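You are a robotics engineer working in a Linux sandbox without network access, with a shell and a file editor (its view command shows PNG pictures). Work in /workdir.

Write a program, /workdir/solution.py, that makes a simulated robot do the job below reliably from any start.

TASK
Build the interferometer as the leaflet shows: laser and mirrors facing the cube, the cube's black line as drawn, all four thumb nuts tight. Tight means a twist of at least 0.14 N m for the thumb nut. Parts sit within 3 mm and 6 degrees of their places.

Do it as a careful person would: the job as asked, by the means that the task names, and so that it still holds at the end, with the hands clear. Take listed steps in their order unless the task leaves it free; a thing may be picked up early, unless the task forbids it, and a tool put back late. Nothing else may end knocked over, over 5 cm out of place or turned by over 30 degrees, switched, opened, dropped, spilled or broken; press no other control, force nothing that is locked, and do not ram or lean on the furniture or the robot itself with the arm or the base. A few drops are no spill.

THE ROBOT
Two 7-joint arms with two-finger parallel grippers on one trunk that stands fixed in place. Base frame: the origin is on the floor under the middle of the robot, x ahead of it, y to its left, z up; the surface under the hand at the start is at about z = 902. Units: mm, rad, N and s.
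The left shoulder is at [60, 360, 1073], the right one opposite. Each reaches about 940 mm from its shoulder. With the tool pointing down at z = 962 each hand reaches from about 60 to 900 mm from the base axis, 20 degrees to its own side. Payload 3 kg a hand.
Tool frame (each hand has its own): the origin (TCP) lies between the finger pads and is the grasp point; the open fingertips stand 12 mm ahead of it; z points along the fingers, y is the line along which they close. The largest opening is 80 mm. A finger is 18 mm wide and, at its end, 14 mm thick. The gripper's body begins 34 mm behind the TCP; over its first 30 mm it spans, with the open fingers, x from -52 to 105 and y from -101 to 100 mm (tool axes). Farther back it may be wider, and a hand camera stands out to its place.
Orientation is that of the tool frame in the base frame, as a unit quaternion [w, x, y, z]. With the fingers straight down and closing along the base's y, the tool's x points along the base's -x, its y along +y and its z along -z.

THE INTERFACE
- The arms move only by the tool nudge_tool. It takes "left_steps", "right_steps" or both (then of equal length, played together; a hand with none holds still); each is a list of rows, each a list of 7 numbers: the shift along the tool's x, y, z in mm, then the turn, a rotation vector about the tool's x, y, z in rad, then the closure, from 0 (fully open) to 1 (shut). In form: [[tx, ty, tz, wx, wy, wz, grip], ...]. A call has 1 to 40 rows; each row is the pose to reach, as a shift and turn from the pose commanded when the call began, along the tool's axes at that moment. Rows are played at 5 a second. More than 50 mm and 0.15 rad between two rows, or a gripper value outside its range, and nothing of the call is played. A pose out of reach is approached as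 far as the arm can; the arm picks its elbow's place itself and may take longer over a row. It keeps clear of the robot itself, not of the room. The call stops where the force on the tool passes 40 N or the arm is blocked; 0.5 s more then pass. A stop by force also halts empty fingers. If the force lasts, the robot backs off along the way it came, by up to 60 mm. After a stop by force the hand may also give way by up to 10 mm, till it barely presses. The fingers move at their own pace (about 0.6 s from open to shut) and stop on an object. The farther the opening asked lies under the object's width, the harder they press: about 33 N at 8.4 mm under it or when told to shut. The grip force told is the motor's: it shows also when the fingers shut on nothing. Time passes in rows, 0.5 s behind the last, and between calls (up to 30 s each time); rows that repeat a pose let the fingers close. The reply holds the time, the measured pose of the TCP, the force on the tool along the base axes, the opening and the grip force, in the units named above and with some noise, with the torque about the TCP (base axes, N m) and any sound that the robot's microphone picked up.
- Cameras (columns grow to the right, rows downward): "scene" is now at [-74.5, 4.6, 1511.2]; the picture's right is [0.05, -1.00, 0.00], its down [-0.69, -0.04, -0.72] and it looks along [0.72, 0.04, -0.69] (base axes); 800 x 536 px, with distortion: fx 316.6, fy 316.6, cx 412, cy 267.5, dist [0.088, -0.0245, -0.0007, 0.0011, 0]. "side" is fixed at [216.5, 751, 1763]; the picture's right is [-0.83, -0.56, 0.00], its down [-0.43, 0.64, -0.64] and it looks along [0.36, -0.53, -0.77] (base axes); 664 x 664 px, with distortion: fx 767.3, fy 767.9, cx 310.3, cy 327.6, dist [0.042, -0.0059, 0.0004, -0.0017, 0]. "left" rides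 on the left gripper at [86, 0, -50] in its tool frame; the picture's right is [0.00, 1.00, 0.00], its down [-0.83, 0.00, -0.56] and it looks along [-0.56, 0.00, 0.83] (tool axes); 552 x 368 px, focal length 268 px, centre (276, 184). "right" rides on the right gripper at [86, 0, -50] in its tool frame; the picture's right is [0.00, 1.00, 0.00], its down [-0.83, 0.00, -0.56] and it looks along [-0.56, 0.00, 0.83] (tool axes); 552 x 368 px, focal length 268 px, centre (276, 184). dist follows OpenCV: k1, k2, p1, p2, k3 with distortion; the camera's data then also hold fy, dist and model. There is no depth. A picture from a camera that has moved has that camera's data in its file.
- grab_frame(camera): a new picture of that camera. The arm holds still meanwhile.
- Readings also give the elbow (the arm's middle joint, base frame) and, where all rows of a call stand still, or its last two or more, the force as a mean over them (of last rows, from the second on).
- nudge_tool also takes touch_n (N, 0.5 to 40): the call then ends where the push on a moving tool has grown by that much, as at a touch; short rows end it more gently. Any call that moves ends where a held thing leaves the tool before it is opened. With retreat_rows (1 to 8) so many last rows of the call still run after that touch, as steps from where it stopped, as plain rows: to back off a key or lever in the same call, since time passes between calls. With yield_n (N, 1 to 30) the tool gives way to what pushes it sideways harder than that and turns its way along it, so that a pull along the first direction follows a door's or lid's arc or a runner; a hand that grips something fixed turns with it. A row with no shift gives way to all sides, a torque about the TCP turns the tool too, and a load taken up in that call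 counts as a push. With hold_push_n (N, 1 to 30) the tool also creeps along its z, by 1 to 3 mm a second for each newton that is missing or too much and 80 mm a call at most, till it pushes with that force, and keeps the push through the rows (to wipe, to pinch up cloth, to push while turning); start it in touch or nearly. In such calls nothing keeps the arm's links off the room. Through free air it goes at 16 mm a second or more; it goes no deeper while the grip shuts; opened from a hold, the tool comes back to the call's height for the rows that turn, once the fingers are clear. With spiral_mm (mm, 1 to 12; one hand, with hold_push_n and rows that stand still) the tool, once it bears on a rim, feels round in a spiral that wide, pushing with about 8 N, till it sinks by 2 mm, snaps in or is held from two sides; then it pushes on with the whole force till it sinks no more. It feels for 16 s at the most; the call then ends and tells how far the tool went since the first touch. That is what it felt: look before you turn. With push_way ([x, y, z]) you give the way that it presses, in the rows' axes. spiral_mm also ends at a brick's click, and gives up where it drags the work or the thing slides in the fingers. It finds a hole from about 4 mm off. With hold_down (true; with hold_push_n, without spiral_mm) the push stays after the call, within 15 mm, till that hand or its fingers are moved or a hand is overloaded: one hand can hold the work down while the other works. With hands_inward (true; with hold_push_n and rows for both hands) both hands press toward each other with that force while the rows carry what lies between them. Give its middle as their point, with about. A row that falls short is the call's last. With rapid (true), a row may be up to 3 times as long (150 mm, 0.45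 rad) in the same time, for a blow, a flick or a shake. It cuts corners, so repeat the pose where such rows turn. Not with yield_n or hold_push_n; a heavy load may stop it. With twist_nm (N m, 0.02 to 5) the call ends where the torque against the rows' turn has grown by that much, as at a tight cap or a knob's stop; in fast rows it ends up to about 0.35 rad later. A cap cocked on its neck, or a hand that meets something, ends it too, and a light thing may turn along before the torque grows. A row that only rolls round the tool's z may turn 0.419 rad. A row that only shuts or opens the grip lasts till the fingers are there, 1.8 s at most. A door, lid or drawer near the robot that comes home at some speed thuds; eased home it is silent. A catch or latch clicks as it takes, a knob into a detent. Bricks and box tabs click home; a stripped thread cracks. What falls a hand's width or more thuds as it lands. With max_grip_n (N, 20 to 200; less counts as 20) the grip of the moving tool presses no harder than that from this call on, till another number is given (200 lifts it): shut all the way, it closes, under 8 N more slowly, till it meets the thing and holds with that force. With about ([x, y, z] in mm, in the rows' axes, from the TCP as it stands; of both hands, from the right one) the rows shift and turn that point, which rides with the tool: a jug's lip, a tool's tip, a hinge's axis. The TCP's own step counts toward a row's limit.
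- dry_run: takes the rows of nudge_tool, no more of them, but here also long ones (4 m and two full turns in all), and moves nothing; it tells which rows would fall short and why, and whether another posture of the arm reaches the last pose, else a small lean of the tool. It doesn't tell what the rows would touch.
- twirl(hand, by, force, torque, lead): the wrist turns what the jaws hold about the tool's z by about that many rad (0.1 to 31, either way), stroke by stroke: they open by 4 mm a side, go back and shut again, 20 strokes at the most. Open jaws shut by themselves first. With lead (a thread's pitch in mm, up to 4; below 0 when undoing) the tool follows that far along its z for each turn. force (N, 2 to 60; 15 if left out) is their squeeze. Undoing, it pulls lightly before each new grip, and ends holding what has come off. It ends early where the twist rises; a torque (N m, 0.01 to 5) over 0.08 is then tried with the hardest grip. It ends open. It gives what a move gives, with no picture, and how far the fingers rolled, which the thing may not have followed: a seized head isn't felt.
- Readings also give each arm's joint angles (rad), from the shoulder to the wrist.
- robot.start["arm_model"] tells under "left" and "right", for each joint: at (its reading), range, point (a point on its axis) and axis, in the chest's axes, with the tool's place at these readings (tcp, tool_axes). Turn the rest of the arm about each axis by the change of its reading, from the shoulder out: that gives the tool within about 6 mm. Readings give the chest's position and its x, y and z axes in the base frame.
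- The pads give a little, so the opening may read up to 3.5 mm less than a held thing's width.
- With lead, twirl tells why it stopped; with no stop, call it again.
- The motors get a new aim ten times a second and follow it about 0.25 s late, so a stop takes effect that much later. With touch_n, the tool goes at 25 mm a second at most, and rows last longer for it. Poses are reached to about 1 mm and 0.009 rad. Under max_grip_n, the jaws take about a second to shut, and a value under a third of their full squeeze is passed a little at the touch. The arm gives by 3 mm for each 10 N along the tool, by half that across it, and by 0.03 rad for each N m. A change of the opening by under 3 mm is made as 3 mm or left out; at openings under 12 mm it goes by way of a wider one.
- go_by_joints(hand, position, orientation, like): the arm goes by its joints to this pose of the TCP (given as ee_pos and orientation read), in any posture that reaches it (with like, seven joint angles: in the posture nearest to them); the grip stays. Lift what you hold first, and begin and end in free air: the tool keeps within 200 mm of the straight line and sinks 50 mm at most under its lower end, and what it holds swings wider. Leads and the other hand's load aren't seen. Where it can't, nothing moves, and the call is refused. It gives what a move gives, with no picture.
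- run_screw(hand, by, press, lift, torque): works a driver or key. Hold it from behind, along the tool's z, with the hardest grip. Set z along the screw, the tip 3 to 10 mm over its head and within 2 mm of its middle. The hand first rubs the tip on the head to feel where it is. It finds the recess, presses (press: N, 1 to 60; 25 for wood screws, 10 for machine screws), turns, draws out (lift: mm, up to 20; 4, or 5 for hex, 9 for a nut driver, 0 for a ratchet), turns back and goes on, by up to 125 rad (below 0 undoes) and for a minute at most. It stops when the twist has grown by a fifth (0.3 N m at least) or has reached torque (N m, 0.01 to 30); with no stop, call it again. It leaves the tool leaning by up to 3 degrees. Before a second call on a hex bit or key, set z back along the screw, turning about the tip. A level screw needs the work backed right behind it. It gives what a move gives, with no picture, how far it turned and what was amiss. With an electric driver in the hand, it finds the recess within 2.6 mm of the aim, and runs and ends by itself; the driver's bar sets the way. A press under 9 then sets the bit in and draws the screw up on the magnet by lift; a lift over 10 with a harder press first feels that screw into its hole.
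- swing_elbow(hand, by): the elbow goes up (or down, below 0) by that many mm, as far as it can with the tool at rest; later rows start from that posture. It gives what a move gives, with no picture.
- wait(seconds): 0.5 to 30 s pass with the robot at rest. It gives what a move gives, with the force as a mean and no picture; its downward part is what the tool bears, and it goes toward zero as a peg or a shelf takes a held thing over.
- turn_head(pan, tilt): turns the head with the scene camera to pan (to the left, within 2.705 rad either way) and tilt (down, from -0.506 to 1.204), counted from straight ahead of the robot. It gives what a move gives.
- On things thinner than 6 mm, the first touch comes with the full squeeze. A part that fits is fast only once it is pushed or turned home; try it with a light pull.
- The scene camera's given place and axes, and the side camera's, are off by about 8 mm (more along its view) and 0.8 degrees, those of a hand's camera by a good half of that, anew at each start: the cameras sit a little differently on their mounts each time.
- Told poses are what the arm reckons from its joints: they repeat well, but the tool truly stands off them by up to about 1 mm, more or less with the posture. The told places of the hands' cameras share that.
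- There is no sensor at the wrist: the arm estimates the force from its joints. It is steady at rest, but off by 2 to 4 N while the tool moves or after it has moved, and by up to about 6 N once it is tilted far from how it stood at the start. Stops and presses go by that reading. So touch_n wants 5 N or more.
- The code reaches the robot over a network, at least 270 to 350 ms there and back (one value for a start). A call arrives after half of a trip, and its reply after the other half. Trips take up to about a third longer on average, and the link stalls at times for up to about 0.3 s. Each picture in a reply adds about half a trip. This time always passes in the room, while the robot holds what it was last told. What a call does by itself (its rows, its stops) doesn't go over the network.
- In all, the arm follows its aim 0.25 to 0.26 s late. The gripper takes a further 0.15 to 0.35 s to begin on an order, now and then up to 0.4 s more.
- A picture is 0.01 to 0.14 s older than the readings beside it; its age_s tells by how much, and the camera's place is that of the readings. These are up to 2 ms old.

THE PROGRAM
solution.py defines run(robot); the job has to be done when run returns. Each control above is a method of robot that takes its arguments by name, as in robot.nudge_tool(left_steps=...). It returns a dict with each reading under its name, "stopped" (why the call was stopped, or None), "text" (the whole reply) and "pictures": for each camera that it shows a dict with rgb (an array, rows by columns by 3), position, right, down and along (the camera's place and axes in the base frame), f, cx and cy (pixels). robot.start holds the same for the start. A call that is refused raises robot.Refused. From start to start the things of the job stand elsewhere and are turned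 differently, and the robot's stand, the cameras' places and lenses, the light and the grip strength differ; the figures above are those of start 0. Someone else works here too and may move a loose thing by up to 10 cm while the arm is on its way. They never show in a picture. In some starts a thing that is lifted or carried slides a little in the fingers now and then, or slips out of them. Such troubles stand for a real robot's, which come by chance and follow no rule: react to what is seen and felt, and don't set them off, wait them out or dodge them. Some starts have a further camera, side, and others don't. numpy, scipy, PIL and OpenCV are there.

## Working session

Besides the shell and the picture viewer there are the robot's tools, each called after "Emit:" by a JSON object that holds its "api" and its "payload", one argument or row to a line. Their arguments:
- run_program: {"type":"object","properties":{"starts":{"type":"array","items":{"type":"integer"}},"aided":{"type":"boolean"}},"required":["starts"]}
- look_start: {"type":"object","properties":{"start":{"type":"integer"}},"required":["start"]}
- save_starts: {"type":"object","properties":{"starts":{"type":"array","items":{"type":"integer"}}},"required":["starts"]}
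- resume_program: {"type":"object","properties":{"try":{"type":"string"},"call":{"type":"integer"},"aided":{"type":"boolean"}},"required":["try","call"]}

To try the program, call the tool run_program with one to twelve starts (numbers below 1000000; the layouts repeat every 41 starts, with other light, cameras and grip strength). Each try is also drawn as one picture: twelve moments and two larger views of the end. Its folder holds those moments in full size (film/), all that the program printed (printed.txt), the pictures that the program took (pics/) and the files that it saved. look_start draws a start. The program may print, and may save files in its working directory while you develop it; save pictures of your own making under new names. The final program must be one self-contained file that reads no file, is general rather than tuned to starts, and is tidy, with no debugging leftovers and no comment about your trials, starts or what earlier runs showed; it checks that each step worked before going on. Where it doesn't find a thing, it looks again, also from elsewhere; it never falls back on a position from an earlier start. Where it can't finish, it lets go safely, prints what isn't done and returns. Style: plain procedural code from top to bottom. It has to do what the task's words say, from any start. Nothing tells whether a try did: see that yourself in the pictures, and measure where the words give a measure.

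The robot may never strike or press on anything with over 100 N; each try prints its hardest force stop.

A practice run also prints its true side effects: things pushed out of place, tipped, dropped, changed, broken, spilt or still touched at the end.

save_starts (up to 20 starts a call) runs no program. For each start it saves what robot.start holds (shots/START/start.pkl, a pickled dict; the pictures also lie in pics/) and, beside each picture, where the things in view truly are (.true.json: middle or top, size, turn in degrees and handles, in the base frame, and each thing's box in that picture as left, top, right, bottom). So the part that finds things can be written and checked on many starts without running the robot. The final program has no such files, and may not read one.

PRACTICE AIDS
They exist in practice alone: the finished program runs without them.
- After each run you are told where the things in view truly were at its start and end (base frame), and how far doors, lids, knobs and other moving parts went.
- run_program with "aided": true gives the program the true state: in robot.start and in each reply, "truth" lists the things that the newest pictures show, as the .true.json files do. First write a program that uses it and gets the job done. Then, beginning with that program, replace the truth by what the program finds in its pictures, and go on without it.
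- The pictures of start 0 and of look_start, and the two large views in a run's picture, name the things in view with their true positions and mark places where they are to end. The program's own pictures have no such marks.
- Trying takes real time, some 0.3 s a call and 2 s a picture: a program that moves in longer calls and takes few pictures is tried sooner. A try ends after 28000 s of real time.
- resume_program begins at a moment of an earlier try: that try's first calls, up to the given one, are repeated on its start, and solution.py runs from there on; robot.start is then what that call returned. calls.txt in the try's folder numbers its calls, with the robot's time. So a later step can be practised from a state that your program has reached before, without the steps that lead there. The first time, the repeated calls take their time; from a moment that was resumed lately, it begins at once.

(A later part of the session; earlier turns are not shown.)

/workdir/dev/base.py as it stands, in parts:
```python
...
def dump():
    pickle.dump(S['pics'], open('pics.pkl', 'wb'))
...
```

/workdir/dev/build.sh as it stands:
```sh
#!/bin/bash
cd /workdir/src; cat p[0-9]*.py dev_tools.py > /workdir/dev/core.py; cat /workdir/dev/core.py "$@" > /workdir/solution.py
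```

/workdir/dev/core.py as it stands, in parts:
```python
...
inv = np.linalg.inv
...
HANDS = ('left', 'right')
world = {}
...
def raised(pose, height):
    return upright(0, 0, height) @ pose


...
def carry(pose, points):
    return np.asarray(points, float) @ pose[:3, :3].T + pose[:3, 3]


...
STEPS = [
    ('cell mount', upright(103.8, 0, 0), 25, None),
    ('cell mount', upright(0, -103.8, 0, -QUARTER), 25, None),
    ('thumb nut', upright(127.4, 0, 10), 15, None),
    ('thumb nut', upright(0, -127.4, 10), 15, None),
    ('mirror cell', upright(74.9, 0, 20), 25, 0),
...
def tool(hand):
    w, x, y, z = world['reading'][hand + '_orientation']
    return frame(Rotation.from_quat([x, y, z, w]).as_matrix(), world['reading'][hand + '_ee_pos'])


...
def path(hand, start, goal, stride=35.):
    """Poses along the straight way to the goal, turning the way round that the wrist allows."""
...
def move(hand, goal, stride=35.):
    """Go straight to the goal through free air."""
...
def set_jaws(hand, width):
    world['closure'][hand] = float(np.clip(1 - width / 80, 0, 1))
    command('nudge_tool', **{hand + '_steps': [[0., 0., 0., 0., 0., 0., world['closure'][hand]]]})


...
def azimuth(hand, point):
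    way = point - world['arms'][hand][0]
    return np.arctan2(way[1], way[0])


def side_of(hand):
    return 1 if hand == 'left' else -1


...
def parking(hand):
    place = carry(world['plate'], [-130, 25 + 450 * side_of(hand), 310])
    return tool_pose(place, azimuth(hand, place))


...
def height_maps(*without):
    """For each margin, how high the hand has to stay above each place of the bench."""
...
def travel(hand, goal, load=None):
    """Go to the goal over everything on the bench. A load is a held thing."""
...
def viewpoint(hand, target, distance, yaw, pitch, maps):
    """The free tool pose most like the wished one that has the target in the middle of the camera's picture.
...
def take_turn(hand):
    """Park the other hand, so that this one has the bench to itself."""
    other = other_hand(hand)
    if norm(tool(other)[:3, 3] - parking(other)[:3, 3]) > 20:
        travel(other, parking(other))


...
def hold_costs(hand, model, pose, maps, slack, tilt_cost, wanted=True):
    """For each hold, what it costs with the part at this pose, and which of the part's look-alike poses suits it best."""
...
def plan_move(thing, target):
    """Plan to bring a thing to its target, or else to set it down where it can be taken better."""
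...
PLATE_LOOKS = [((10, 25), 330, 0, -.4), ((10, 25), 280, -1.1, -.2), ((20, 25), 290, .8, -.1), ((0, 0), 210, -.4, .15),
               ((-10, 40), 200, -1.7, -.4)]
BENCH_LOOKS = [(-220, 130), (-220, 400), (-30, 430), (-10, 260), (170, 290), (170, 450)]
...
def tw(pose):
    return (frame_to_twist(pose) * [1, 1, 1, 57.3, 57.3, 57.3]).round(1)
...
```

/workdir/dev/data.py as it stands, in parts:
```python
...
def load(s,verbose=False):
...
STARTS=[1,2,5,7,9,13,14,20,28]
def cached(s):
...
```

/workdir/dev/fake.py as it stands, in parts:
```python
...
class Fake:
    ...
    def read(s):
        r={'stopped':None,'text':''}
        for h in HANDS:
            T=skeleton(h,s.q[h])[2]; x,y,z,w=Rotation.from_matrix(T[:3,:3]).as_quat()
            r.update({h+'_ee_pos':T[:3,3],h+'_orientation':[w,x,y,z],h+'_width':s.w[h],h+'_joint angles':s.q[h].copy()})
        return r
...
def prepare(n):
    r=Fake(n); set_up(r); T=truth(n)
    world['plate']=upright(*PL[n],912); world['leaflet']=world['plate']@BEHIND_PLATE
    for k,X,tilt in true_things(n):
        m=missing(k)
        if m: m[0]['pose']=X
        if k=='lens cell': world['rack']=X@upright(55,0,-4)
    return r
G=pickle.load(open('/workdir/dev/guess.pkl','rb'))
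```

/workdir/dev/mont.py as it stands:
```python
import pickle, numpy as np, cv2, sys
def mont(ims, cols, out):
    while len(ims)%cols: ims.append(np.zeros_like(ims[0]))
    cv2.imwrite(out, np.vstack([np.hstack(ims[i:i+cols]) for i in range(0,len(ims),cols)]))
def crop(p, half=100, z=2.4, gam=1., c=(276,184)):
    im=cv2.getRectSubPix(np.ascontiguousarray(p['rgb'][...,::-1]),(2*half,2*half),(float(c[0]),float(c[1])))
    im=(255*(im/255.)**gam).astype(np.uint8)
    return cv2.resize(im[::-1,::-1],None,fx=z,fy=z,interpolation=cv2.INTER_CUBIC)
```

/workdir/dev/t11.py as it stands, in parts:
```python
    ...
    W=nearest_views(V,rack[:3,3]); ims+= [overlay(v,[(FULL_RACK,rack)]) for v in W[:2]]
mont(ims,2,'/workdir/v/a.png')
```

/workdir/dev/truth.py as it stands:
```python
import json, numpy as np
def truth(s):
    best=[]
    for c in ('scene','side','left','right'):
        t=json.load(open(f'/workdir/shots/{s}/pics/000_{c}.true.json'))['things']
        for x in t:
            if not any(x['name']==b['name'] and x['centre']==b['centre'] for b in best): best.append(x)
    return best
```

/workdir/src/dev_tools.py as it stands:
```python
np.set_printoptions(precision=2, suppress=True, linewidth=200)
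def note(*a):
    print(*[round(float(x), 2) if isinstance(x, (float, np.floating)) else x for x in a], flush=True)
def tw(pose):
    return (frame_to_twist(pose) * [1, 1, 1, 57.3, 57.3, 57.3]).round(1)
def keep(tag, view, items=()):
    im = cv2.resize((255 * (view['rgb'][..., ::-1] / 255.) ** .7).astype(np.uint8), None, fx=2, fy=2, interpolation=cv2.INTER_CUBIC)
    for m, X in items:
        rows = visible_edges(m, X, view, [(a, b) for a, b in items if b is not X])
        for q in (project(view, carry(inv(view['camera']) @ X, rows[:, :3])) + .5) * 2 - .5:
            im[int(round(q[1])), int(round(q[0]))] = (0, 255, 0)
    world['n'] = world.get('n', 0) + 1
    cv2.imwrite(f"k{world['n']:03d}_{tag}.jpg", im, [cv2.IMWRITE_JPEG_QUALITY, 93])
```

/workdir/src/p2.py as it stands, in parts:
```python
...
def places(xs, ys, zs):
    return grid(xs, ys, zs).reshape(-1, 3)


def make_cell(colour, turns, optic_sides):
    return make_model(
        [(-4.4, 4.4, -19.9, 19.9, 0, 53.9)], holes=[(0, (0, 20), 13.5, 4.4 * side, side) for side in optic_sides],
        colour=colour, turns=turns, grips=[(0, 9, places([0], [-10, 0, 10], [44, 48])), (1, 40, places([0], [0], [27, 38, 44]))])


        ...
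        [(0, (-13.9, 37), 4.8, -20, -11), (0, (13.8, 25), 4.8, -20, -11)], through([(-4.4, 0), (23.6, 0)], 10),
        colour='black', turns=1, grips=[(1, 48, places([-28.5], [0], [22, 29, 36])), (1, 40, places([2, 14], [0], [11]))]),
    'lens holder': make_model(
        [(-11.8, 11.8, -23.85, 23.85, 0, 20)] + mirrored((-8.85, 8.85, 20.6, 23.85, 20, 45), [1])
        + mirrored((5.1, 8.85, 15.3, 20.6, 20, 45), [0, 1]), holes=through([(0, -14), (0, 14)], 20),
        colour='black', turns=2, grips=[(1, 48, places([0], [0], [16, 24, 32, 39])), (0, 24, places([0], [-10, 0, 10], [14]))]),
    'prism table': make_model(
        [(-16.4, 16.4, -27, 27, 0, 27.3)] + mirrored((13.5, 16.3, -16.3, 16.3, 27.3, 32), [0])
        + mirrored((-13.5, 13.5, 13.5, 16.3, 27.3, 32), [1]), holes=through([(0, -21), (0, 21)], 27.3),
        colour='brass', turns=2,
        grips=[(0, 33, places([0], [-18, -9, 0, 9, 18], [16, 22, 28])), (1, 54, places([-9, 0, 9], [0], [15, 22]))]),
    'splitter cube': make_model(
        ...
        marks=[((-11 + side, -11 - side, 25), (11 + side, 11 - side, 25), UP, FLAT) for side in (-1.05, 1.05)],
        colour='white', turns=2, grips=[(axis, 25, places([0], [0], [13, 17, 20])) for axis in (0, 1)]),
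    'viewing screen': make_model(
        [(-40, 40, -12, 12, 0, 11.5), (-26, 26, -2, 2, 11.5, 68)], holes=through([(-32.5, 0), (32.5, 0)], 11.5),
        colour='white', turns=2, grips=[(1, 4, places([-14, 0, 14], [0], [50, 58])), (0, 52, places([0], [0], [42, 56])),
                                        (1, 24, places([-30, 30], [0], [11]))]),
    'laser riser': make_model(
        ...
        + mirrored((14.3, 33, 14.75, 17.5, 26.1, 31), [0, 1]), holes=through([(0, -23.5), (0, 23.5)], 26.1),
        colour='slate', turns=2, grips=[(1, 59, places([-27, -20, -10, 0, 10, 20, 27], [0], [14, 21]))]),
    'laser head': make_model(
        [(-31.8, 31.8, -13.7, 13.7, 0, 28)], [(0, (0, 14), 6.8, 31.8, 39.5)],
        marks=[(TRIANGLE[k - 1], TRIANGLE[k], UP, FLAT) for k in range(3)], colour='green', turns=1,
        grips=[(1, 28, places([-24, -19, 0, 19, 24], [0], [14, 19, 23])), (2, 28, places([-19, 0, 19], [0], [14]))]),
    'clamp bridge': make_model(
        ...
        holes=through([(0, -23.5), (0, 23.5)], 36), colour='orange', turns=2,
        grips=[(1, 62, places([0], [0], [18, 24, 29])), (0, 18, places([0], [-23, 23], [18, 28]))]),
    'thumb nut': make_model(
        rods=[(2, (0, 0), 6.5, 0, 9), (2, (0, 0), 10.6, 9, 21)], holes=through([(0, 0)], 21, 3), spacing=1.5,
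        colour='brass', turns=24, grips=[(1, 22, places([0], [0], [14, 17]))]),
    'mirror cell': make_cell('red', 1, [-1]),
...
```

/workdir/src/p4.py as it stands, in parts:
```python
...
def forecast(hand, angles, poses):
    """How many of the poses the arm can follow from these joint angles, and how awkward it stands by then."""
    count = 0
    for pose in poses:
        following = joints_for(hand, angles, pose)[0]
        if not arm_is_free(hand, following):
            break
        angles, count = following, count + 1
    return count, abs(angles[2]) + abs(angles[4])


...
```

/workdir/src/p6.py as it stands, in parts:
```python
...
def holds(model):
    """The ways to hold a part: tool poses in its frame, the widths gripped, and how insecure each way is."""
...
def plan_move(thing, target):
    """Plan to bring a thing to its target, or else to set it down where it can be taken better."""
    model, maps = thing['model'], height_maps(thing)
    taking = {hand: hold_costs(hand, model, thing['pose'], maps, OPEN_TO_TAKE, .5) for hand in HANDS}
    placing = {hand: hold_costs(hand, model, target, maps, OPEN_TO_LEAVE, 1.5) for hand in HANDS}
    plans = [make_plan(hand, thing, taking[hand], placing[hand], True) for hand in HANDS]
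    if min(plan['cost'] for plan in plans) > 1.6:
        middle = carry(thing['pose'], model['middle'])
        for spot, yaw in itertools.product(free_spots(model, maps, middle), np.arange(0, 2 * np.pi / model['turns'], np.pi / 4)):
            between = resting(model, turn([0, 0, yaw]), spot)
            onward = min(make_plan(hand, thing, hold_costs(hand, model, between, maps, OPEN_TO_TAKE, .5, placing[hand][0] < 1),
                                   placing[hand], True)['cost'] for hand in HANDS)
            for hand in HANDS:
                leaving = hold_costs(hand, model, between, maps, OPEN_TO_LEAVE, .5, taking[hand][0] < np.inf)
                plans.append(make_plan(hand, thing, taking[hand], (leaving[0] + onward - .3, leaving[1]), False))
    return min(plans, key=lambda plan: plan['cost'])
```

```bash
cd /workdir/dev; cat >> fake.py <<'EOF'
PL={n:(585+50*round((g[0,3]-585)/50),-37+50*round((g[1,3]+37)/50)) for n,g in G.items()}
EOF
cat > t12.py <<'EOF'
from fake import *
import time
for n in map(int,sys.argv[1:]):
    r=prepare(n); t0=time.time(); out=[]
    try:
        for h in HANDS: move(h,parking(h))
        for h in HANDS:
            for (x,y),d,yaw,p in PLATE_LOOKS:
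                take_turn(h); travel(h,viewpoint(h,carry(world['plate'],[x,y,0]),d,side_of(h)*yaw,p,height_maps())[1])
            for x,y in BENCH_LOOKS:
                pl=carry(world['plate'],[x,25+side_of(h)*y,0]); travel(h,viewpoint(h,pl,290,-.5*azimuth(h,pl),-.3,height_maps())[1])
    except RuntimeError as e: out.append(f'SURVEY {e}')
    j0=r.joints
    for number,(kind,place,depth,base) in enumerate(STEPS):
        for attempt in range(3):
            loose=[t for t in world['things'] if t['kind']==kind and t['step'] is None and t['pose'] is not None]
            if not loose: out.append(f'{number} none'); break
            plan=min((plan_move(t,world['plate']@place) for t in loose),key=lambda p:p['cost'])
            h,t,H=plan['hand'],plan['thing'],plan['hold']
            if plan['cost']==np.inf: out.append(f'{number} INF'); t.update(pose=world['plate']@place,step=number); break
            tl=np.degrees([np.arccos(-(plan[k]@H)[2,2]) for k in('start','end')])
            if not plan['final'] or tl[1]>8 or plan['cost']>1.3: out.append('%d%s%s c%.1f %d/%d'%(number,h[0],'' if plan['final'] else '*',plan['cost'],*tl.round()))
            try:
                take_turn(h); set_jaws(h,80); g=plan['start']@H; travel(h,raised(g,max(60,997-g[2,3]))); set_jaws(h,plan['width']+14); move(h,g); set_jaws(h,plan['width'])
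                t['held']=inv(H); move(h,raised(g,25)); travel(h,raised(plan['end'],depth*plan['final']+6)@H,t); move(h,plan['end']@H); t['pose']=plan['end']; move(h,raised(tool(h),60))
            except RuntimeError as e: out.append(f'{number} {e}'); t['pose']=plan['end']
            if plan['final']: t['step']=number; break
    print(n,PL[n],'%ds calls %d joints %d+%d bad %d'%(time.time()-t0,r.calls,j0,r.joints-j0,r.bad),out,flush=True)
EOF
export OMP_NUM_THREADS=1; (timeout 550 python t12.py 0 3 5 > /tmp/a.txt 2>&1 & timeout 550 python t12.py 29 1 14 > /tmp/b.txt 2>&1; wait); cat /tmp/a.txt /tmp/b.txt
```

```text
0 (585, -37) 42s calls 221 joints 2+25 bad 0 ['6r c2.3 45/45']
3 (685, 113) 45s calls 241 joints 8+24 bad 0 ['4r* c0.3 0/0', '6r c2.2 45/45', '12r* c1.3 23/23', '14r c1.3 15/15']
5 (685, -37) 37s calls 204 joints 0+0 bad 0 ['2r c1.2 15/15', '6l c3.6 60/60', '6 no free way for the left hand', '12r* c1.8 38/38', '13 INF']
29 (635, 113) 47s calls 223 joints 13+23 bad 0 ['4r c1.1 15/15', '6l c2.8 52/52', '11r* c1.5 22/22', '12 INF']
1 (685, -87) 35s calls 206 joints 0+21 bad 0 ['1r c1.1 15/15', '6l c2.6 45/45', '9 INF']
14 (735, -87) 37s calls 203 joints 0+19 bad 0 ['2r c1.6 23/23', '6l c2.2 45/45', '7l c1.1 15/15', '11r c1.3 15/15', '12 INF']
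```

```bash
cd /workdir/dev; cat >> fake.py <<'EOF'
PL={n:(min(x,685),y) for n,(x,y) in PL.items()}
import os
for n in PL:
    if os.path.exists(f'/tmp/plate{n}.pkl'): PL[n]=pickle.load(open(f'/tmp/plate{n}.pkl','rb'))
EOF
python - <<'EOF'
from data import *
for n in STARTS:
    cached(n); p=world['plate'][:2,3]; q=(585+50*round((p[0]-585)/50),-37+50*round((p[1]+37)/50)); print(n,p,q); pickle.dump(q,open(f'/tmp/plate{n}.pkl','wb'))
EOF
cat > t13.py <<'EOF'
from fake import *
for n,kind in ((5,'lens holder'),(29,'thumb nut'),(1,'laser head'),(14,'thumb nut')):
    r=prepare(n)
    for t in world['things']:
        if t['kind']==kind and t['pose'] is not None:
            maps=height_maps(t); print(n,PL[n],kind,tw(t['pose']),(inv(world['plate'])@t['pose'])[:3,3],[hold_costs(h,t['model'],t['pose'],maps,14,.5)[0].min() for h in HANDS])
EOF
python t13.py
```

```text
1 [634.84 -86.66] (635, -87)
2 [583.93 -36.87] (585, -37)
5 [684.31 -37.6 ] (685, -37)
7 [684.92  12.98] (685, 13)
9 [584.55 -36.62] (585, -37)
13 [584.53  62.93] (585, 63)
14 [684.45 -86.71] (685, -87)
20 [634.27 -37.03] (635, -37)
28 [685.01  13.62] (685, 13)
5 (685, -37) lens holder [888.  275.  899.5   0.    0.   53. ] [203.  312.  -12.5] [np.float64(inf), np.float64(inf)]
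29 (635, 113) thumb nut [764.  -47.  901.5   0.    0.  -16. ] [ 129.  -160.   -10.5] [np.float64(inf), np.float64(inf)]
29 (635, 113) thumb nut [ 586.  -104.   901.5   -0.    -0.  -113. ] [ -49.  -217.   -10.5] [np.float64(0.08106463830635882), np.float64(0.09292909586177173)]
29 (635, 113) thumb nut [ 891.  -164.   899.5    0.     0.   161. ] [ 256.  -277.   -12.5] [np.float64(inf), np.float64(0.5621439850902726)]
29 (635, 113) thumb nut [ 453.  -330.   899.5    0.     0.    37. ] [-182.  -443.   -12.5] [np.float64(inf), np.float64(0.0728093074054153)]
1 (635, -87) laser head [862.6 217.8 900.    0.    0.   54. ] [227.65 304.76 -12.  ] [np.float64(inf), np.float64(inf)]
14 (685, -87) thumb nut [ 706.  -300.   901.5    0.     0.   112. ] [  21.  -213.   -10.5] [np.float64(inf), np.float64(0.08624981246070919)]
14 (685, -87) thumb nut [ 722.  -488.   901.5    0.     0.    98. ] [  37.  -401.   -10.5] [np.float64(inf), np.float64(0.08507188388484539)]
14 (685, -87) thumb nut [ 919.  -307.   899.5   -0.    -0.  -163. ] [ 234.  -220.   -12.5] [np.float64(inf), np.float64(inf)]
14 (685, -87) thumb nut [ 690.  -439.   901.5    0.     0.   -18. ] [   5.  -352.   -10.5] [np.float64(inf), np.float64(0.08930805414672087)]
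```

```bash
cd /workdir; python - <<'EOF'
s=open('src/p2.py').read()
def rep(a,b):
    global s
    assert a in s,a
    s=s.replace(a,b)
rep("colour=colour, turns=turns, grips=[(0, 9, places([0], [-10, 0, 10], [44, 48])), (1, 40, places([0], [0], [27, 38, 44]))])",
    "colour=colour, turns=turns,\n        grips=[(0, 9, places([0], [-12, 0, 12], [44, 49])), (1, 40, places([-6, 0, 6], [0], [10, 27, 40, 48]))])")
rep("colour='black', turns=1, grips=[(1, 48, places([-28.5], [0], [22, 29, 36])), (1, 40, places([2, 14], [0], [11]))]),",
    "colour='black', turns=1,\n        grips=[(1, 48, places([-28.5], [0], [14, 22, 29, 36, 43])), (1, 40, places([2, 14, 30], [0], [5, 11])),\n               (0, 18, places([-28.7], [-21, 21], [10, 41]))]),")
rep("colour='black', turns=2, grips=[(1, 48, places([0], [0], [16, 24, 32, 39])), (0, 24, places([0], [-10, 0, 10], [14]))]),",
    "colour='black', turns=2,\n        grips=[(1, 48, places([0], [0], [8, 16, 24, 32, 39, 45])), (0, 24, places([0], [-20, -10, 0, 10, 20], [8, 14, 20])),\n               (0, 18, places([0], [-20, 20], [34, 41]))]),")
rep("grips=[(0, 33, places([0], [-18, -9, 0, 9, 18], [16, 22, 28])), (1, 54, places([-9, 0, 9], [0], [15, 22]))]),",
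    "grips=[(0, 33, places([0], [-23, -16, -8, 0, 8, 16, 23], [6, 16, 22, 28])), (1, 54, places([-13, 0, 13], [0], [6, 16, 24]))]),")
rep("places([0], [0], [13, 17, 20])) for axis in (0, 1)]),","places([0], [0], [5, 13, 17, 21, 26])) for axis in (0, 1)]),")
rep("""colour='white', turns=2, grips=[(1, 4, places([-14, 0, 14], [0], [50, 58])), (0, 52, places([0], [0], [42, 56])),
                                        (1, 24, places([-30, 30], [0], [11]))]),""",
"""colour='white', turns=2,
        grips=[(1, 4, places([-18, 0, 18], [0], [50, 60])), (0, 52, places([0], [-5, 0, 5], [26, 42, 58])),
               (1, 24, places([-33, 33], [0], [6, 12]))]),""")
rep("colour='slate', turns=2, grips=[(1, 59, places([-27, -20, -10, 0, 10, 20, 27], [0], [14, 21]))]),",
    "colour='slate', turns=2,\n        grips=[(1, 59, places([-31, -24, -16, 0, 16, 24, 31], [0], [6, 14, 21, 26])), (0, 72, places([0], [-22, 0, 22], [6, 16, 24]))]),")
rep("grips=[(1, 28, places([-24, -19, 0, 19, 24], [0], [14, 19, 23])), (2, 28, places([-19, 0, 19], [0], [14]))]),",
    "grips=[(1, 28, places([-27, -20, 0, 20, 27], [0], [6, 14, 20, 26])), (2, 28, places([-20, 0, 20], [0], [14])),\n               (0, 71, places([3.8], [0], [14, 20]))]),")
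rep("grips=[(1, 62, places([0], [0], [18, 24, 29])), (0, 18, places([0], [-23, 23], [18, 28]))]),",
    "grips=[(1, 62, places([-5, 0, 5], [0], [8, 18, 26, 33])), (0, 18, places([0], [-24, 24], [8, 18, 28, 34])),\n               (0, 18, places([0], [0], [35]))]),")
rep("grips=[(1, 22, places([0], [0], [14, 17]))]),","grips=[(1, 22, places([-5, 0, 5], [0], [11, 14, 17, 20, 24]))]),")
open('src/p2.py','w').write(s)
s=open('src/p4.py').read()
rep("return count, abs(angles[2]) + abs(angles[4])","return count, abs(angles[2])")
open('src/p4.py','w').write(s)
s=open('src/p6.py').read()
rep("""    if min(plan['cost'] for plan in plans) > 1.6:
""","""    ideal = min((placing[hand][0] + holds(model)[2]).min() for hand in HANDS)
    if min(plan['cost'] for plan in plans) > ideal + 1.1:
""")
rep("placing[hand][0] < 1)","placing[hand][0] < ideal + .3)")
open('src/p6.py','w').write(s)
EOF
dev/build.sh; cd dev; export OMP_NUM_THREADS=1; (timeout 570 python t12.py 0 2 3 4 5 6 7 8 9 > /tmp/a.txt 2>&1 & timeout 570 python t12.py 29 1 14 10 11 12 13 15 16 > /tmp/b.txt 2>&1; wait); cat /tmp/a.txt /tmp/b.txt
```

```text
0 (585, -37) 59s calls 219 joints 0+4 bad 0 ['6l c2.1 38/38']
2 (585, -37) 45s calls 211 joints 0+0 bad 0 ['6r c2.2 38/38']
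3 (685, 113) 61s calls 238 joints 4+44 bad 0 ['4r* c0.3 0/0', '6r c2.0 38/38', '12r* c1.2 15/15', '14r c1.3 15/15']
4 (635, -87) 45s calls 205 joints 0+3 bad 0 ['6l c2.2 38/38', '7 INF']
5 (685, -37) 59s calls 253 joints 0+1 bad 0 ['2r c1.2 15/15', '6l* c2.0 0/0', '6l c2.1 38/38', '12r* c1.7 38/38', '13l* c0.9 23/22']
6 (585, -37) 48s calls 220 joints 0+5 bad 0 ['6l c2.1 38/38', '9l c1.4 8/8']
7 (685, 13) 46s calls 224 joints 0+5 bad 0 ['2r c1.4 15/15', '4r c1.1 15/15', '6l c2.3 38/38', '8l c1.4 15/15', '9l* c1.6 30/30', '11r c1.4 15/15']
8 (635, -37) 45s calls 220 joints 0+6 bad 0 ['6l c2.1 38/38', '8l c1.9 15/15']
9 (585, -37) 47s calls 234 joints 0+0 bad 0 ['1r* c1.0 30/30', '6l c2.5 38/38', '12r c1.2 15/15']
29 (635, 113) 73s calls 244 joints 14+54 bad 0 ['4r c1.1 15/15', '6l* c1.9 0/0', '6r c2.0 38/38', '12r* c1.4 30/30']
1 (635, -87) 48s calls 230 joints 0+1 bad 0 ['1r c1.1 15/15', '6l c2.6 38/38', '9l* c1.3 15/15']
14 (685, -87) 49s calls 200 joints 0+0 bad 0 ['6l c2.0 38/38', '12 INF']
10 (585, -37) 50s calls 228 joints 0+0 bad 0 ['6l* c2.5 22/22', '6l c2.1 38/38', '15l c1.1 15/15']
11 (585, 13) 68s calls 238 joints 0+0 bad 0 ['6l* c2.0 0/0', '6r c2.1 38/38', '12r* c1.5 23/22']
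12 (585, -137) 49s calls 222 joints 15+15 bad 0 ['6l c1.9 38/38', '10l* c0.9 22/22']
13 (585, 63) 54s calls 231 joints 13+17 bad 0 ['6l* c1.9 0/0', '6r c2.0 38/38']
15 (585, -37) 47s calls 216 joints 0+5 bad 0 ['6r c2.2 38/38', '12r c1.2 15/15']
16 (685, -87) 46s calls 237 joints 0+0 bad 0 ['6l* c2.6 23/23', '6l c2.0 38/38', '13l* c1.1 38/38']
```

Emit:
{"api": "run_program", "payload": {
  "starts": [0]
}}

```text
start 0: the program crashed; ended at 648 s after 229 calls; force stops 1, the hardest at 44 N; side effects: mi cube is still touched; picture: runs/011_start0/film.png
truly, at the start (base frame, mm): cell mount middle [403.0, -149.0, 922.0], turned -177.0 degrees; cell mount middle [541.0, -441.0, 924.0], turned -156.0 degrees; mirror cell middle [705.0, -363.0, 933.0], turned -89.0 degrees; mirror cell middle [707.0, -418.0, 933.0], turned -89.0 degrees; lens cell middle [704.0, -308.0, 933.0], turned -89.0 degrees; lens holder middle [372.0, 424.0, 922.0], turned -154.0 degrees; prism table middle [380.0, 207.0, 916.0], turned -71.0 degrees; splitter cube middle [409.0, 90.0, 913.0], turned -68.0 degrees; viewing screen middle [626.0, 445.0, 936.0], turned 63.0 degrees; laser riser middle [748.0, 455.0, 917.0], turned 99.0 degrees; laser head middle [640.0, 316.0, 916.0], turned 67.0 degrees; clamp bridge middle [549.0, 236.0, 920.0], turned 154.0 degrees; thumb nut middle [363.0, -213.0, 910.0], turned 71.0 degrees; thumb nut middle [543.0, -258.0, 912.0], turned -81.0 degrees; thumb nut middle [663.0, -215.0, 912.0], turned -99.0 degrees; thumb nut middle [369.0, -322.0, 910.0], turned 7.0 degrees
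truly, at the end (base frame, mm): cell mount middle [409.0, -94.0, 922.0], turned -158.0 degrees; cell mount middle [664.0, -30.0, 944.0], turned 1.0 degrees; mirror cell middle [585.0, -111.0, 939.0], turned -91.0 degrees; mirror cell middle [655.0, -37.0, 956.0], turned 1.0 degrees; lens cell middle [704.0, -308.0, 933.0], turned -89.0 degrees; lens holder middle [372.0, 424.0, 922.0], turned -154.0 degrees; prism table middle [585.0, -37.0, 928.0], turned 90.0 degrees; splitter cube middle [585.0, -38.0, 962.0], turned -90.0 degrees; viewing screen middle [626.0, 445.0, 936.0], turned 63.0 degrees; laser riser middle [748.0, 455.0, 917.0], turned 99.0 degrees; laser head middle [640.0, 316.0, 916.0], turned 67.0 degrees; clamp bridge middle [549.0, 236.0, 920.0], turned 154.0 degrees; thumb nut middle [585.0, -164.0, 932.0], turned 86.0 degrees; thumb nut middle [727.0, -65.0, 922.0], turned -100.0 degrees; thumb nut middle [663.0, -215.0, 912.0], turned -99.0 degrees; thumb nut middle [369.0, -322.0, 910.0], turned 7.0 degrees
7 214.0 [-0.   0.1  0.3 -0.9 -0.4 -0.5]
   lower None [-0.44  0.3   0.41] [0.9, -0.3, -0.7]
  held 32.9 33 32.7 0.86 217.0 [-0.9 -0.4 -0.3 -0.5  1.  -0.2]
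  again 32.9 0.86 217.0 [ 0.1  0.   0.1 -0.2  0.2 -0.3]
  again 32.9 0.87 217.0 [ 0.1  0.   0.1 -0.2  0.2 -0.2]
  target [0.91 0.33 0.47 0.   0.34 0.42 0.  ] [ 55. 141. 174.   0.  42.  78.   0.] [-0.6 -0.4  0.6 -0.   0.1 -0. ] [ 0.  0.  0.  0.  0. -0.]
   settle 5 [ 0.26  0.36 -0.33]
   lower None [-0.34  0.16  2.87] [-0.3, 1.6, 5.6]
  done -0.13 0.92 214.0 [ 0.6 -0.2 -1.1 -0.1 -0.8 -0.4]
7 splitter cube left True 0.48 25 [ 0.  0. 24.] tilts [0.21 0.09]
  look 1.0 116.0 [ 0.7  0.6  0.6 -0.4 -0.2  0.1]
   lower None [-0.74 -0.12 -0.65] [-0.4, 0.8, 1.1]
  held 24.7 25 32.9 0.91 92.0 [ 0.3 -0.6 -0.5  0.   0.1 -0.2]
  again 24.7 0.92 92.0 [ 0.  -0.1  0.1  0.  -0.9  0.1]
  again 24.7 0.92 92.0 [ 0.1 -0.1  0.1 -0.  -0.9  0.1]
  target [0.86 0.21 0.45 0.16 0.28 0.36 0.91 0.  ] [117.  20. 240.   8.  16.  86. 205.   0.] [-0.4  0.6  0.1  0.1 -0.1  0.1] [ -0.3   0.1   0.   -0.1   0.1 179.9]
Traceback (most recent call last):
  File "solution.py", line 1310, in run
    do_step(number)
    ~~~~~~~^^^^^^^^
  File "solution.py", line 1291, in do_step
    put(plan, depth if plan['final'] else 0, base if plan['final'] else None)
    ~~~^^^^^^^^^^^^^^^^^^^^^^^^^^^^^^^^^^^^^^^^^^^^^^^^^^^^^^^^^^^^^^^^^^^^^^
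  File "solution.py", line 1266, in put
    settle(hand, raised(goal, depth + 3))
    ~~~~~~^^^^^^^^^^^^^^^^^^^^^^^^^^^^^^^
  File "solution.py", line 1212, in settle
    play(hand, [upright(2 * np.cos(2.4 * attempt), 2 * np.sin(2.4 * attempt), 2) @ goal, goal, goal])
    ~~~~^^^^^^^^^^^^^^^^^^^^^^^^^^^^^^^^^^^^^^^^^^^^^^^^^^^^^^^^^^^^^^^^^^^^^^^^^^^^^^^^^^^^^^^^^^^^^
  File "solution.py", line 546, in play
    stopped = command('nudge_tool', **{hand + '_steps': rows}, **options)['stopped']
              ~~~~~~~^^^^^^^^^^^^^^^^^^^^^^^^^^^^^^^^^^^^^^^^^^^^^^^^^^^^
  File "solution.py", line 486, in command
    reply = getattr(world['robot'], name)(**arguments)
Refused: row 1 steps farther than a row can; nothing moved
```

```bash
cd /workdir; cut -c1-420 runs/011_start0/printed.txt | head -150; ls runs/011_start0
```

```text
plate left 0.97 [585.  -36.7 912.4   0.1  -0.1   0.2]
plate right 0.96 [585.2 -37.3 911.3  -0.   -0.1   0.1]
rack 0.86 0.56
0 cell mount right True 0.37 48 [-28.5   0.   17. ] tilts [0.76 0.09]
  look 0.88 366.0 [ 0.1 -0.3 -0.2  0.1  0.2 -0.1]
   lower None [ 0.22 -0.01 -0.64] [-2.3, 0.3, 0.8]
  held 47.9 48 32.8 0.77 207.0 [-0.4  0.5 -1.  -0.5  0.2 -0.4]
  again 47.9 0.68 209.0 [-0.  -0.   0.4 -0.1  0.4 -0. ]
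  again 47.9 0.67 208.0 [ 0.   0.   0.2 -0.2  0.2 -0.1]
  target [0.98] [124.] [-0.4  0.  -0.7  0.1 -0.   0.1] [-0.  0.  0. -0. -0. -0.]
   settle 5 [ 0.5  -0.17 -0.47]
   lower stopped in row 3 (right hand): the force on the to [ 0.3   0.23 27.53] [-1.9, 1.4, -0.5]
  done 24.53 0.28 365.0 [ 1.3  0.5  1.5 -1.4  0.4  3.2]
1 cell mount left True 0.34 48 [-28.5   0.   17. ] tilts [0.48 0.09]
  look 0.37 320.0 [-0.8 -0.6  0.1  0.7  0.2  0.7]
   lower stopped in row 11 (left hand): the force on the to [-0.01 -0.49 41.19] [0.0, -0.5, 1.9]
  held 0.0 48 19.2 0.37 209.0 [-0.6 -0.3 41.2 -1.1 -0.   1.8]
  again 0.0 0.25 206.0 [ 0.4  0.1  1.3  0.4 -1.2 -0.1]
  again 0.0 0.28 210.0 [ 1.5 -0.   0.  -0.1 -0.9  0.5]
  target [1.   0.38] [160. 166.] [-0.5 -0.7  0.6 -0.   0.   0.1] [-0.  0.  0.  0.  0. -0.]
   settle 4 [-0.02 -0.13 -0.22]
   lower None [-0.22 -0.23 -0.12] [0.4, 1.1, 0.1]
  done -3.12 0.25 328.0 [-0.6 -1.2 -0.2  0.8  1.1  0.9]
2 thumb nut right True 0.61 22 [-0.  0. 23.] tilts [1.48 0.09]
  look 0.87 121.0 [ 0.6  0.3 -0.2  0.  -0.8  0.4]
   lower None [ 0.19 -0.46  0.39] [-0.1, 0.3, 0.9]
  held 20.7 22 32.6 0.66 98.0 [-2.1  0.8  0.5  0.3  0.9  6.1]
  again 20.7 0.74 100.0 [-0.5 -0.2 -0.  -0.3  1.8  0. ]
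  again 20.7 0.75 100.0 [-0.5 -0.2 -0.  -0.2  1.7  0. ]
  target [0.7  0.   0.23] [121.   0. 409.] [ 0.1  0.  -0.4 -0.   0.   0. ] [-0.  0.  0.  0. -0.  0.]
   settle 5 [0.87 0.4  6.65]
   lower stopped in row 3 (right hand): the force on the to [ 1.57  0.5  29.35] [-3.8, -1.1, 5.1]
  twirl the grip shut on nothing an, tilt: [0.052, 0.768]
stops so far: 1, the hardest at 44 N
fingers rolled: 1.92
strokes: 2
stopped: the grip shut on nothing [ 0.87  0.3  20.95]
time: 276.0
left_ee_pos: [452.7, 436.4, 1219.9]
left_orientation: [0.001, -0.097, 0.995, -0.002]
left_ft_force: [0.4, 1.1, -1.0]
left_mean force: [0.37, 1.02, -0.98]
left_wrist_torque: [-0.17, 0.14, 0.01]
left_width: 80.0
left_grasp_force: 0.0
left_joint angles: [0.258, -0.539, -0.346, 2.185, -0.171, 1.47, 0.169]
left_elbow: [-25.0, 411.0, 1383.8]
right_ee_pos: [711.7, -38.8, 965.5]
right_orientation: [-0.024, 0.799, -0.601, 0.007]
right_ft_force: [-0.2, 1.3, 0.4]
right_mean force: [-0.28, 1.28, 0.38]
right_wrist_torque: [-0.27, -0.05, 0.01]
right_width: 0.0
right_grasp_force: 19.2
right_joint angles: [0.103, 0.681, 0.466, 1.436, -0.323, 1.051, -1.225]
right_elbow: [311.1, -297.0, 1271.7]
chest position: [-0.1, -0.0, 1073.0]
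chest axes: [[1.0, 0.0, 0.0], [0.0, 1.0, 0.0], [0.0, 0.0, 1.0]]
head pan, tilt: [0.052, 0.768]
stops so far: 1, the hardest at 44 N
fingers rolled: 1.92
strokes: 2
stopped: the grip shut on nothing
  twirl the jaws are shut, and hold nothing an, tilt: [0.052, 0.768]
stops so far: 1, the hardest at 44 N
fingers rolled: 0.0
strokes: 0
stopped: the jaws are shut, and hold nothing [ 0.87  0.3  20.95]
  twirl the jaws are shut, and hold nothing an, tilt: [0.052, 0.768]
stops so far: 1, the hardest at 44 N
fingers rolled: 0.0
strokes: 0
stopped: the jaws are shut, and hold nothing [ 0.87  0.3  20.95]
  twirl the jaws are shut, and hold nothing an, tilt: [0.052, 0.768]
stops so far: 1, the hardest at 44 N
fingers rolled: 0.0
strokes: 0
stopped: the jaws are shut, and hold nothing [ 0.87  0.3  20.95]
  done 26.35 0.26 110.0 [ 0.6 -1.3  0.8  0.2  0.6 -0. ]
3 thumb nut left True 0.6 22 [-0.  0. 23.] tilts [1.95 0.09]
  look 0.75 121.0 [ 0.5 -0.5 -0.1 -0.2 -0.6 -0.5]
   lower None [-0.32  0.12  0.04] [0.6, 0.8, 0.9]
  held 21.1 22 33.0 0.64 100.0 [-0.4 -0.7 -0.2 -0.5  0.3 -1. ]
  again 21.1 0.67 100.0 [-1.   0.1  0.7 -0.1 -0.  -0. ]
  again 21.1 0.64 101.0 [-0.4  0.   0.1  0.1  0.8 -0. ]
  target [0.93 0.22 0.   0.  ] [ 95. 340.   0.   0.] [-0.3 -0.8 -0.2 -0.1  0.1  0.1] [ 0.  0.  0.  0.  0. -0.]
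   settle 5 [0.65 0.63 0.28]
   lower stopped in row 5 (left hand): the force on the too [0.05 0.03 9.38] [0.6, -0.4, 0.8]
  twirl None an, tilt: [0.052, 0.768]
stops so far: 1, the hardest at 44 N
fingers rolled: 18.5
strokes: 7 [-0.15 -0.17  3.78]
time: 390.6
left_ee_pos: [585.1, -163.9, 947.8]
left_orientation: [0.011, 0.811, -0.584, -0.003]
left_ft_force: [-0.4, 0.2, 0.7]
left_mean force: [-0.51, 0.16, 0.68]
left_wrist_torque: [0.08, 0.11, 0.0]
left_width: 34.2
left_grasp_force: 0.1
left_joint angles: [0.307, 0.871, 0.712, 1.272, -0.543, 1.196, -3.356]
left_elbow: [312.0, 223.2, 1228.9]
right_ee_pos: [455.1, -462.7, 1220.8]
right_orientation: [-0.001, 0.128, 0.992, -0.001]
right_ft_force: [-0.6, 1.1, 1.0]
right_mean force: [-0.59, 1.16, 0.94]
right_wrist_torque: [-0.14, -0.02, -0.01]
right_width: 79.6
right_grasp_force: 0.1
right_joint angles: [-0.442, -0.48, 0.148, 2.162, 0.066, 1.456, -0.063]
right_elbow: [-0.9, -317.8, 1391.0]
chest position: [-0.0, -0.1, 1073.1]
chest axes: [[1.0, 0.0, 0.0], [0.0, 1.0, 0.0], [0.0, 0.0, 1.0]]
head pan, tilt: [0.052, 0.768]
stops so far: 1, the hardest at 44 N
fingers rolled: 18.5
strokes: 7
  twirl None an, tilt: [0.052, 0.768]
stops so far: 1, the hardest at 44 N
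fingers rolled: 15.708
strokes: 6 [ 0.15 -0.47  1.68]
  twirl the twist at the wrist rose to the torque asked for an, tilt: [0.052, 0.768]
stops so far: 1, the hardest at 44 N
fingers rolled: 3.211
strokes: 5
stopped: the twist at the wrist rose to the torque asked for [-0.15 -0.17  1.18]
  done 6.38 0.86 110.0 [-0.5  0.4 -0.   0.5 -0.4 -0.1]
4 mirror cell right True 0.32 9 [ 0.  0. 47.] tilts [0.69 0.09]
  look 0.87 86.0 [ 0.  -0.3  0.  -0.6 -0.2 -0. ]
   lower None [ 0.24 -0.84 -0.36] [-1.9, 1.5, 0.6]
  held 8.6 9 33.0 0.84 62.0 [ 0.4  0.8 -0.3 -0.1  0.5 -0.7]
  again 8.0 0.57 78.0 [-0.1 -0.2 -0.1  0.4 -0.6 -0.2]
  again 8.0 0.57 78.0 [-0.2 -0.2 -0.   0.4 -0.6 -0.2]
  target [0.97 0.06 0.24 0.2  0.  ] [293. 220. 272. 110.   0.] [-0.5  0.2 -0.5 -0.  -0.1 -0.1] [ 0.1 -0.8 -0.   0.   0.   1.4]
   settle 5 [-0.02  0.12  0.44]
   lower stopped in row 5 (right hand): the force on the to [ 0.18 -0.18 20.14] [0.0, 1.3, 0.5]
  done 17.14 0.41 76.0 [-0.  -0.8  0.4  0.2 -1.8  4.1]
5 mirror cell right True 0.35 9 [ 0.  0. 47.] tilts [0.69 0.09]
  look 0.98 86.0 [ 0.8  0.1 -0.  -0.7 -1.2  0.2]
   lower None [-0.02  0.22 -0.37] [-1.8, 1.2, 0.5]
  held 8.6 9 33.3 0.88 56.0 [-0.1  0.1 -0.2 -0.1  0.8  1.2]
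  again 8.6 0.86 74.0 [-1.2 -0.   0.7  0.  -0.3 -0.1]
  again 8.6 0.86 76.0 [-0.5  0.   0.   0.1 -0.8 -0.1]
  target [0.96 0.12 0.25 0.13 0.29 0.53] [213. 271. 245.   9. 115. 110.] [-0.4  0.3 -0.6 -0.1 -0.1 -0. ] [-0.1  1.2 -0.  -0.  -0.  -2.4]
   settle 5 [ 0.65 -0.24  0.51]
   lower None [-0.55  0.16 -0.29] [-0.3, 0.4, 1.6]
  done -3.29 0.52 79.0 [-0.8  1.2 -0.5 -0.2  1.2  0.6]
6 prism table left True 2.1 33 [  0.   -24.83  18.38] tilts [37.15 37.59]
  look 0.97 214.0 [-0.   0.1  0.3 -0.9 -0.4 -0.5]
   lower None [-0.44  0.3   0.41] [0.9, -0.3, -0.7]
calls.txt
film
film.png
k001_look.jpg
k002_held.jpg
k003_above.jpg
k004_done.jpg
k005_look.jpg
k006_held.jpg
k007_above.jpg
k008_done.jpg
k009_look.jpg
k010_held.jpg
k011_above.jpg
k012_done.jpg
k013_look.jpg
k014_held.jpg
k015_above.jpg
k016_done.jpg
k017_look.jpg
k018_held.jpg
k019_above.jpg
k020_done.jpg
k021_look.jpg
k022_held.jpg
k023_above.jpg
k024_done.jpg
k025_look.jpg
k026_held.jpg
k027_above.jpg
k028_done.jpg
k029_look.jpg
k030_held.jpg
k031_above.jpg
pics
printed.txt
solution.py
```

```bash
cd /workdir; cat > dev/mk.py <<'EOF'
import sys,glob,cv2,numpy as np
from mont import mont
d=glob.glob(f'/workdir/runs/{sys.argv[1]}')[0]; z=float(sys.argv[2]); cols=int(sys.argv[3]); ims=[]
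for k in sys.argv[4:]:
    f=glob.glob(f'{d}/k{int(k):03d}_*')[0]; im=cv2.imread(f)
    if z<0: im=im[int(im.shape[0]*.25):, int(im.shape[1]*.22):int(im.shape[1]*.78)]
    im=cv2.resize(im,None,fx=abs(z),fy=abs(z),interpolation=cv2.INTER_AREA); cv2.putText(im,f.split('/')[-1][:-4],(5,18),0,.6,(0,255,255),2); ims.append(im)
mont(ims,cols,'/workdir/v/a.png')
EOF
python dev/mk.py 011_start0 .7 2 2 3 4 5
```

```text
(no output)
```

View /workdir/v/a.png

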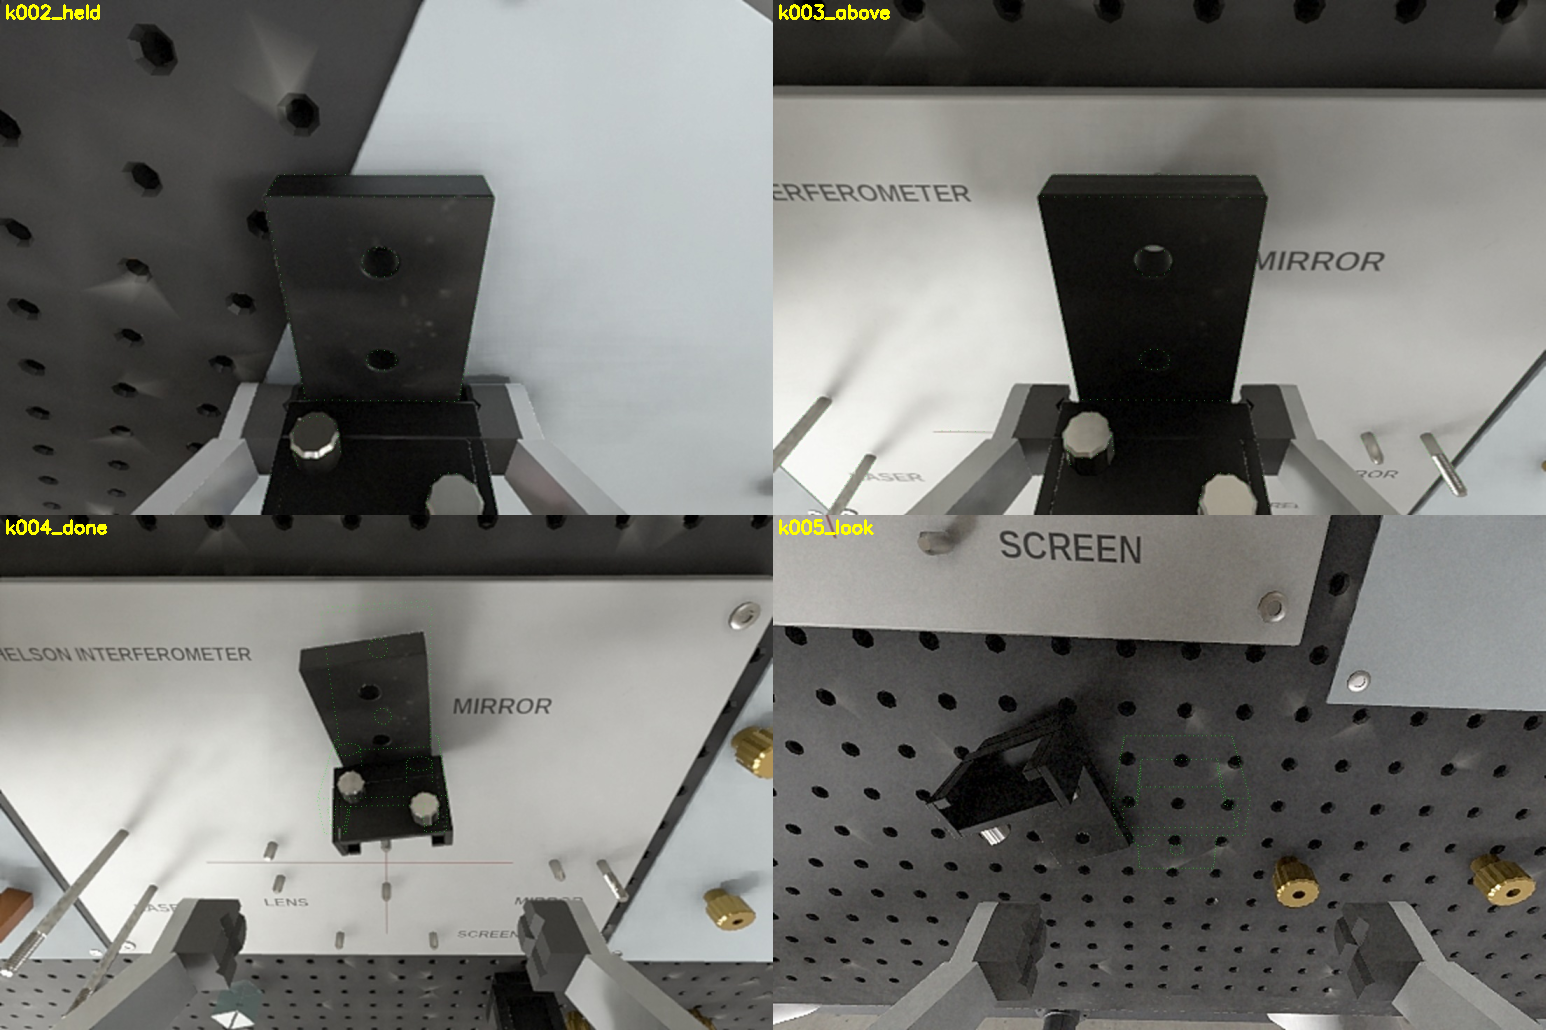

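```bash
cd /workdir; python dev/mk.py 011_start0 -.8 3 13 14 15 16 18 23; cp v/a.png v/b.png; python - <<'EOF'
import cv2,numpy as np
a=cv2.imread('/workdir/runs/011_start0/k003_above.jpg'); b=cv2.imread('/workdir/runs/011_start0/k007_above.jpg')
cv2.imwrite('/workdir/v/a.png',np.hstack([cv2.resize(a[586:736,800:1040],None,fx=3,fy=3,interpolation=cv2.INTER_CUBIC),cv2.resize(b,(675,450),interpolation=cv2.INTER_AREA)]))
EOF
```

```text
(no output)
```

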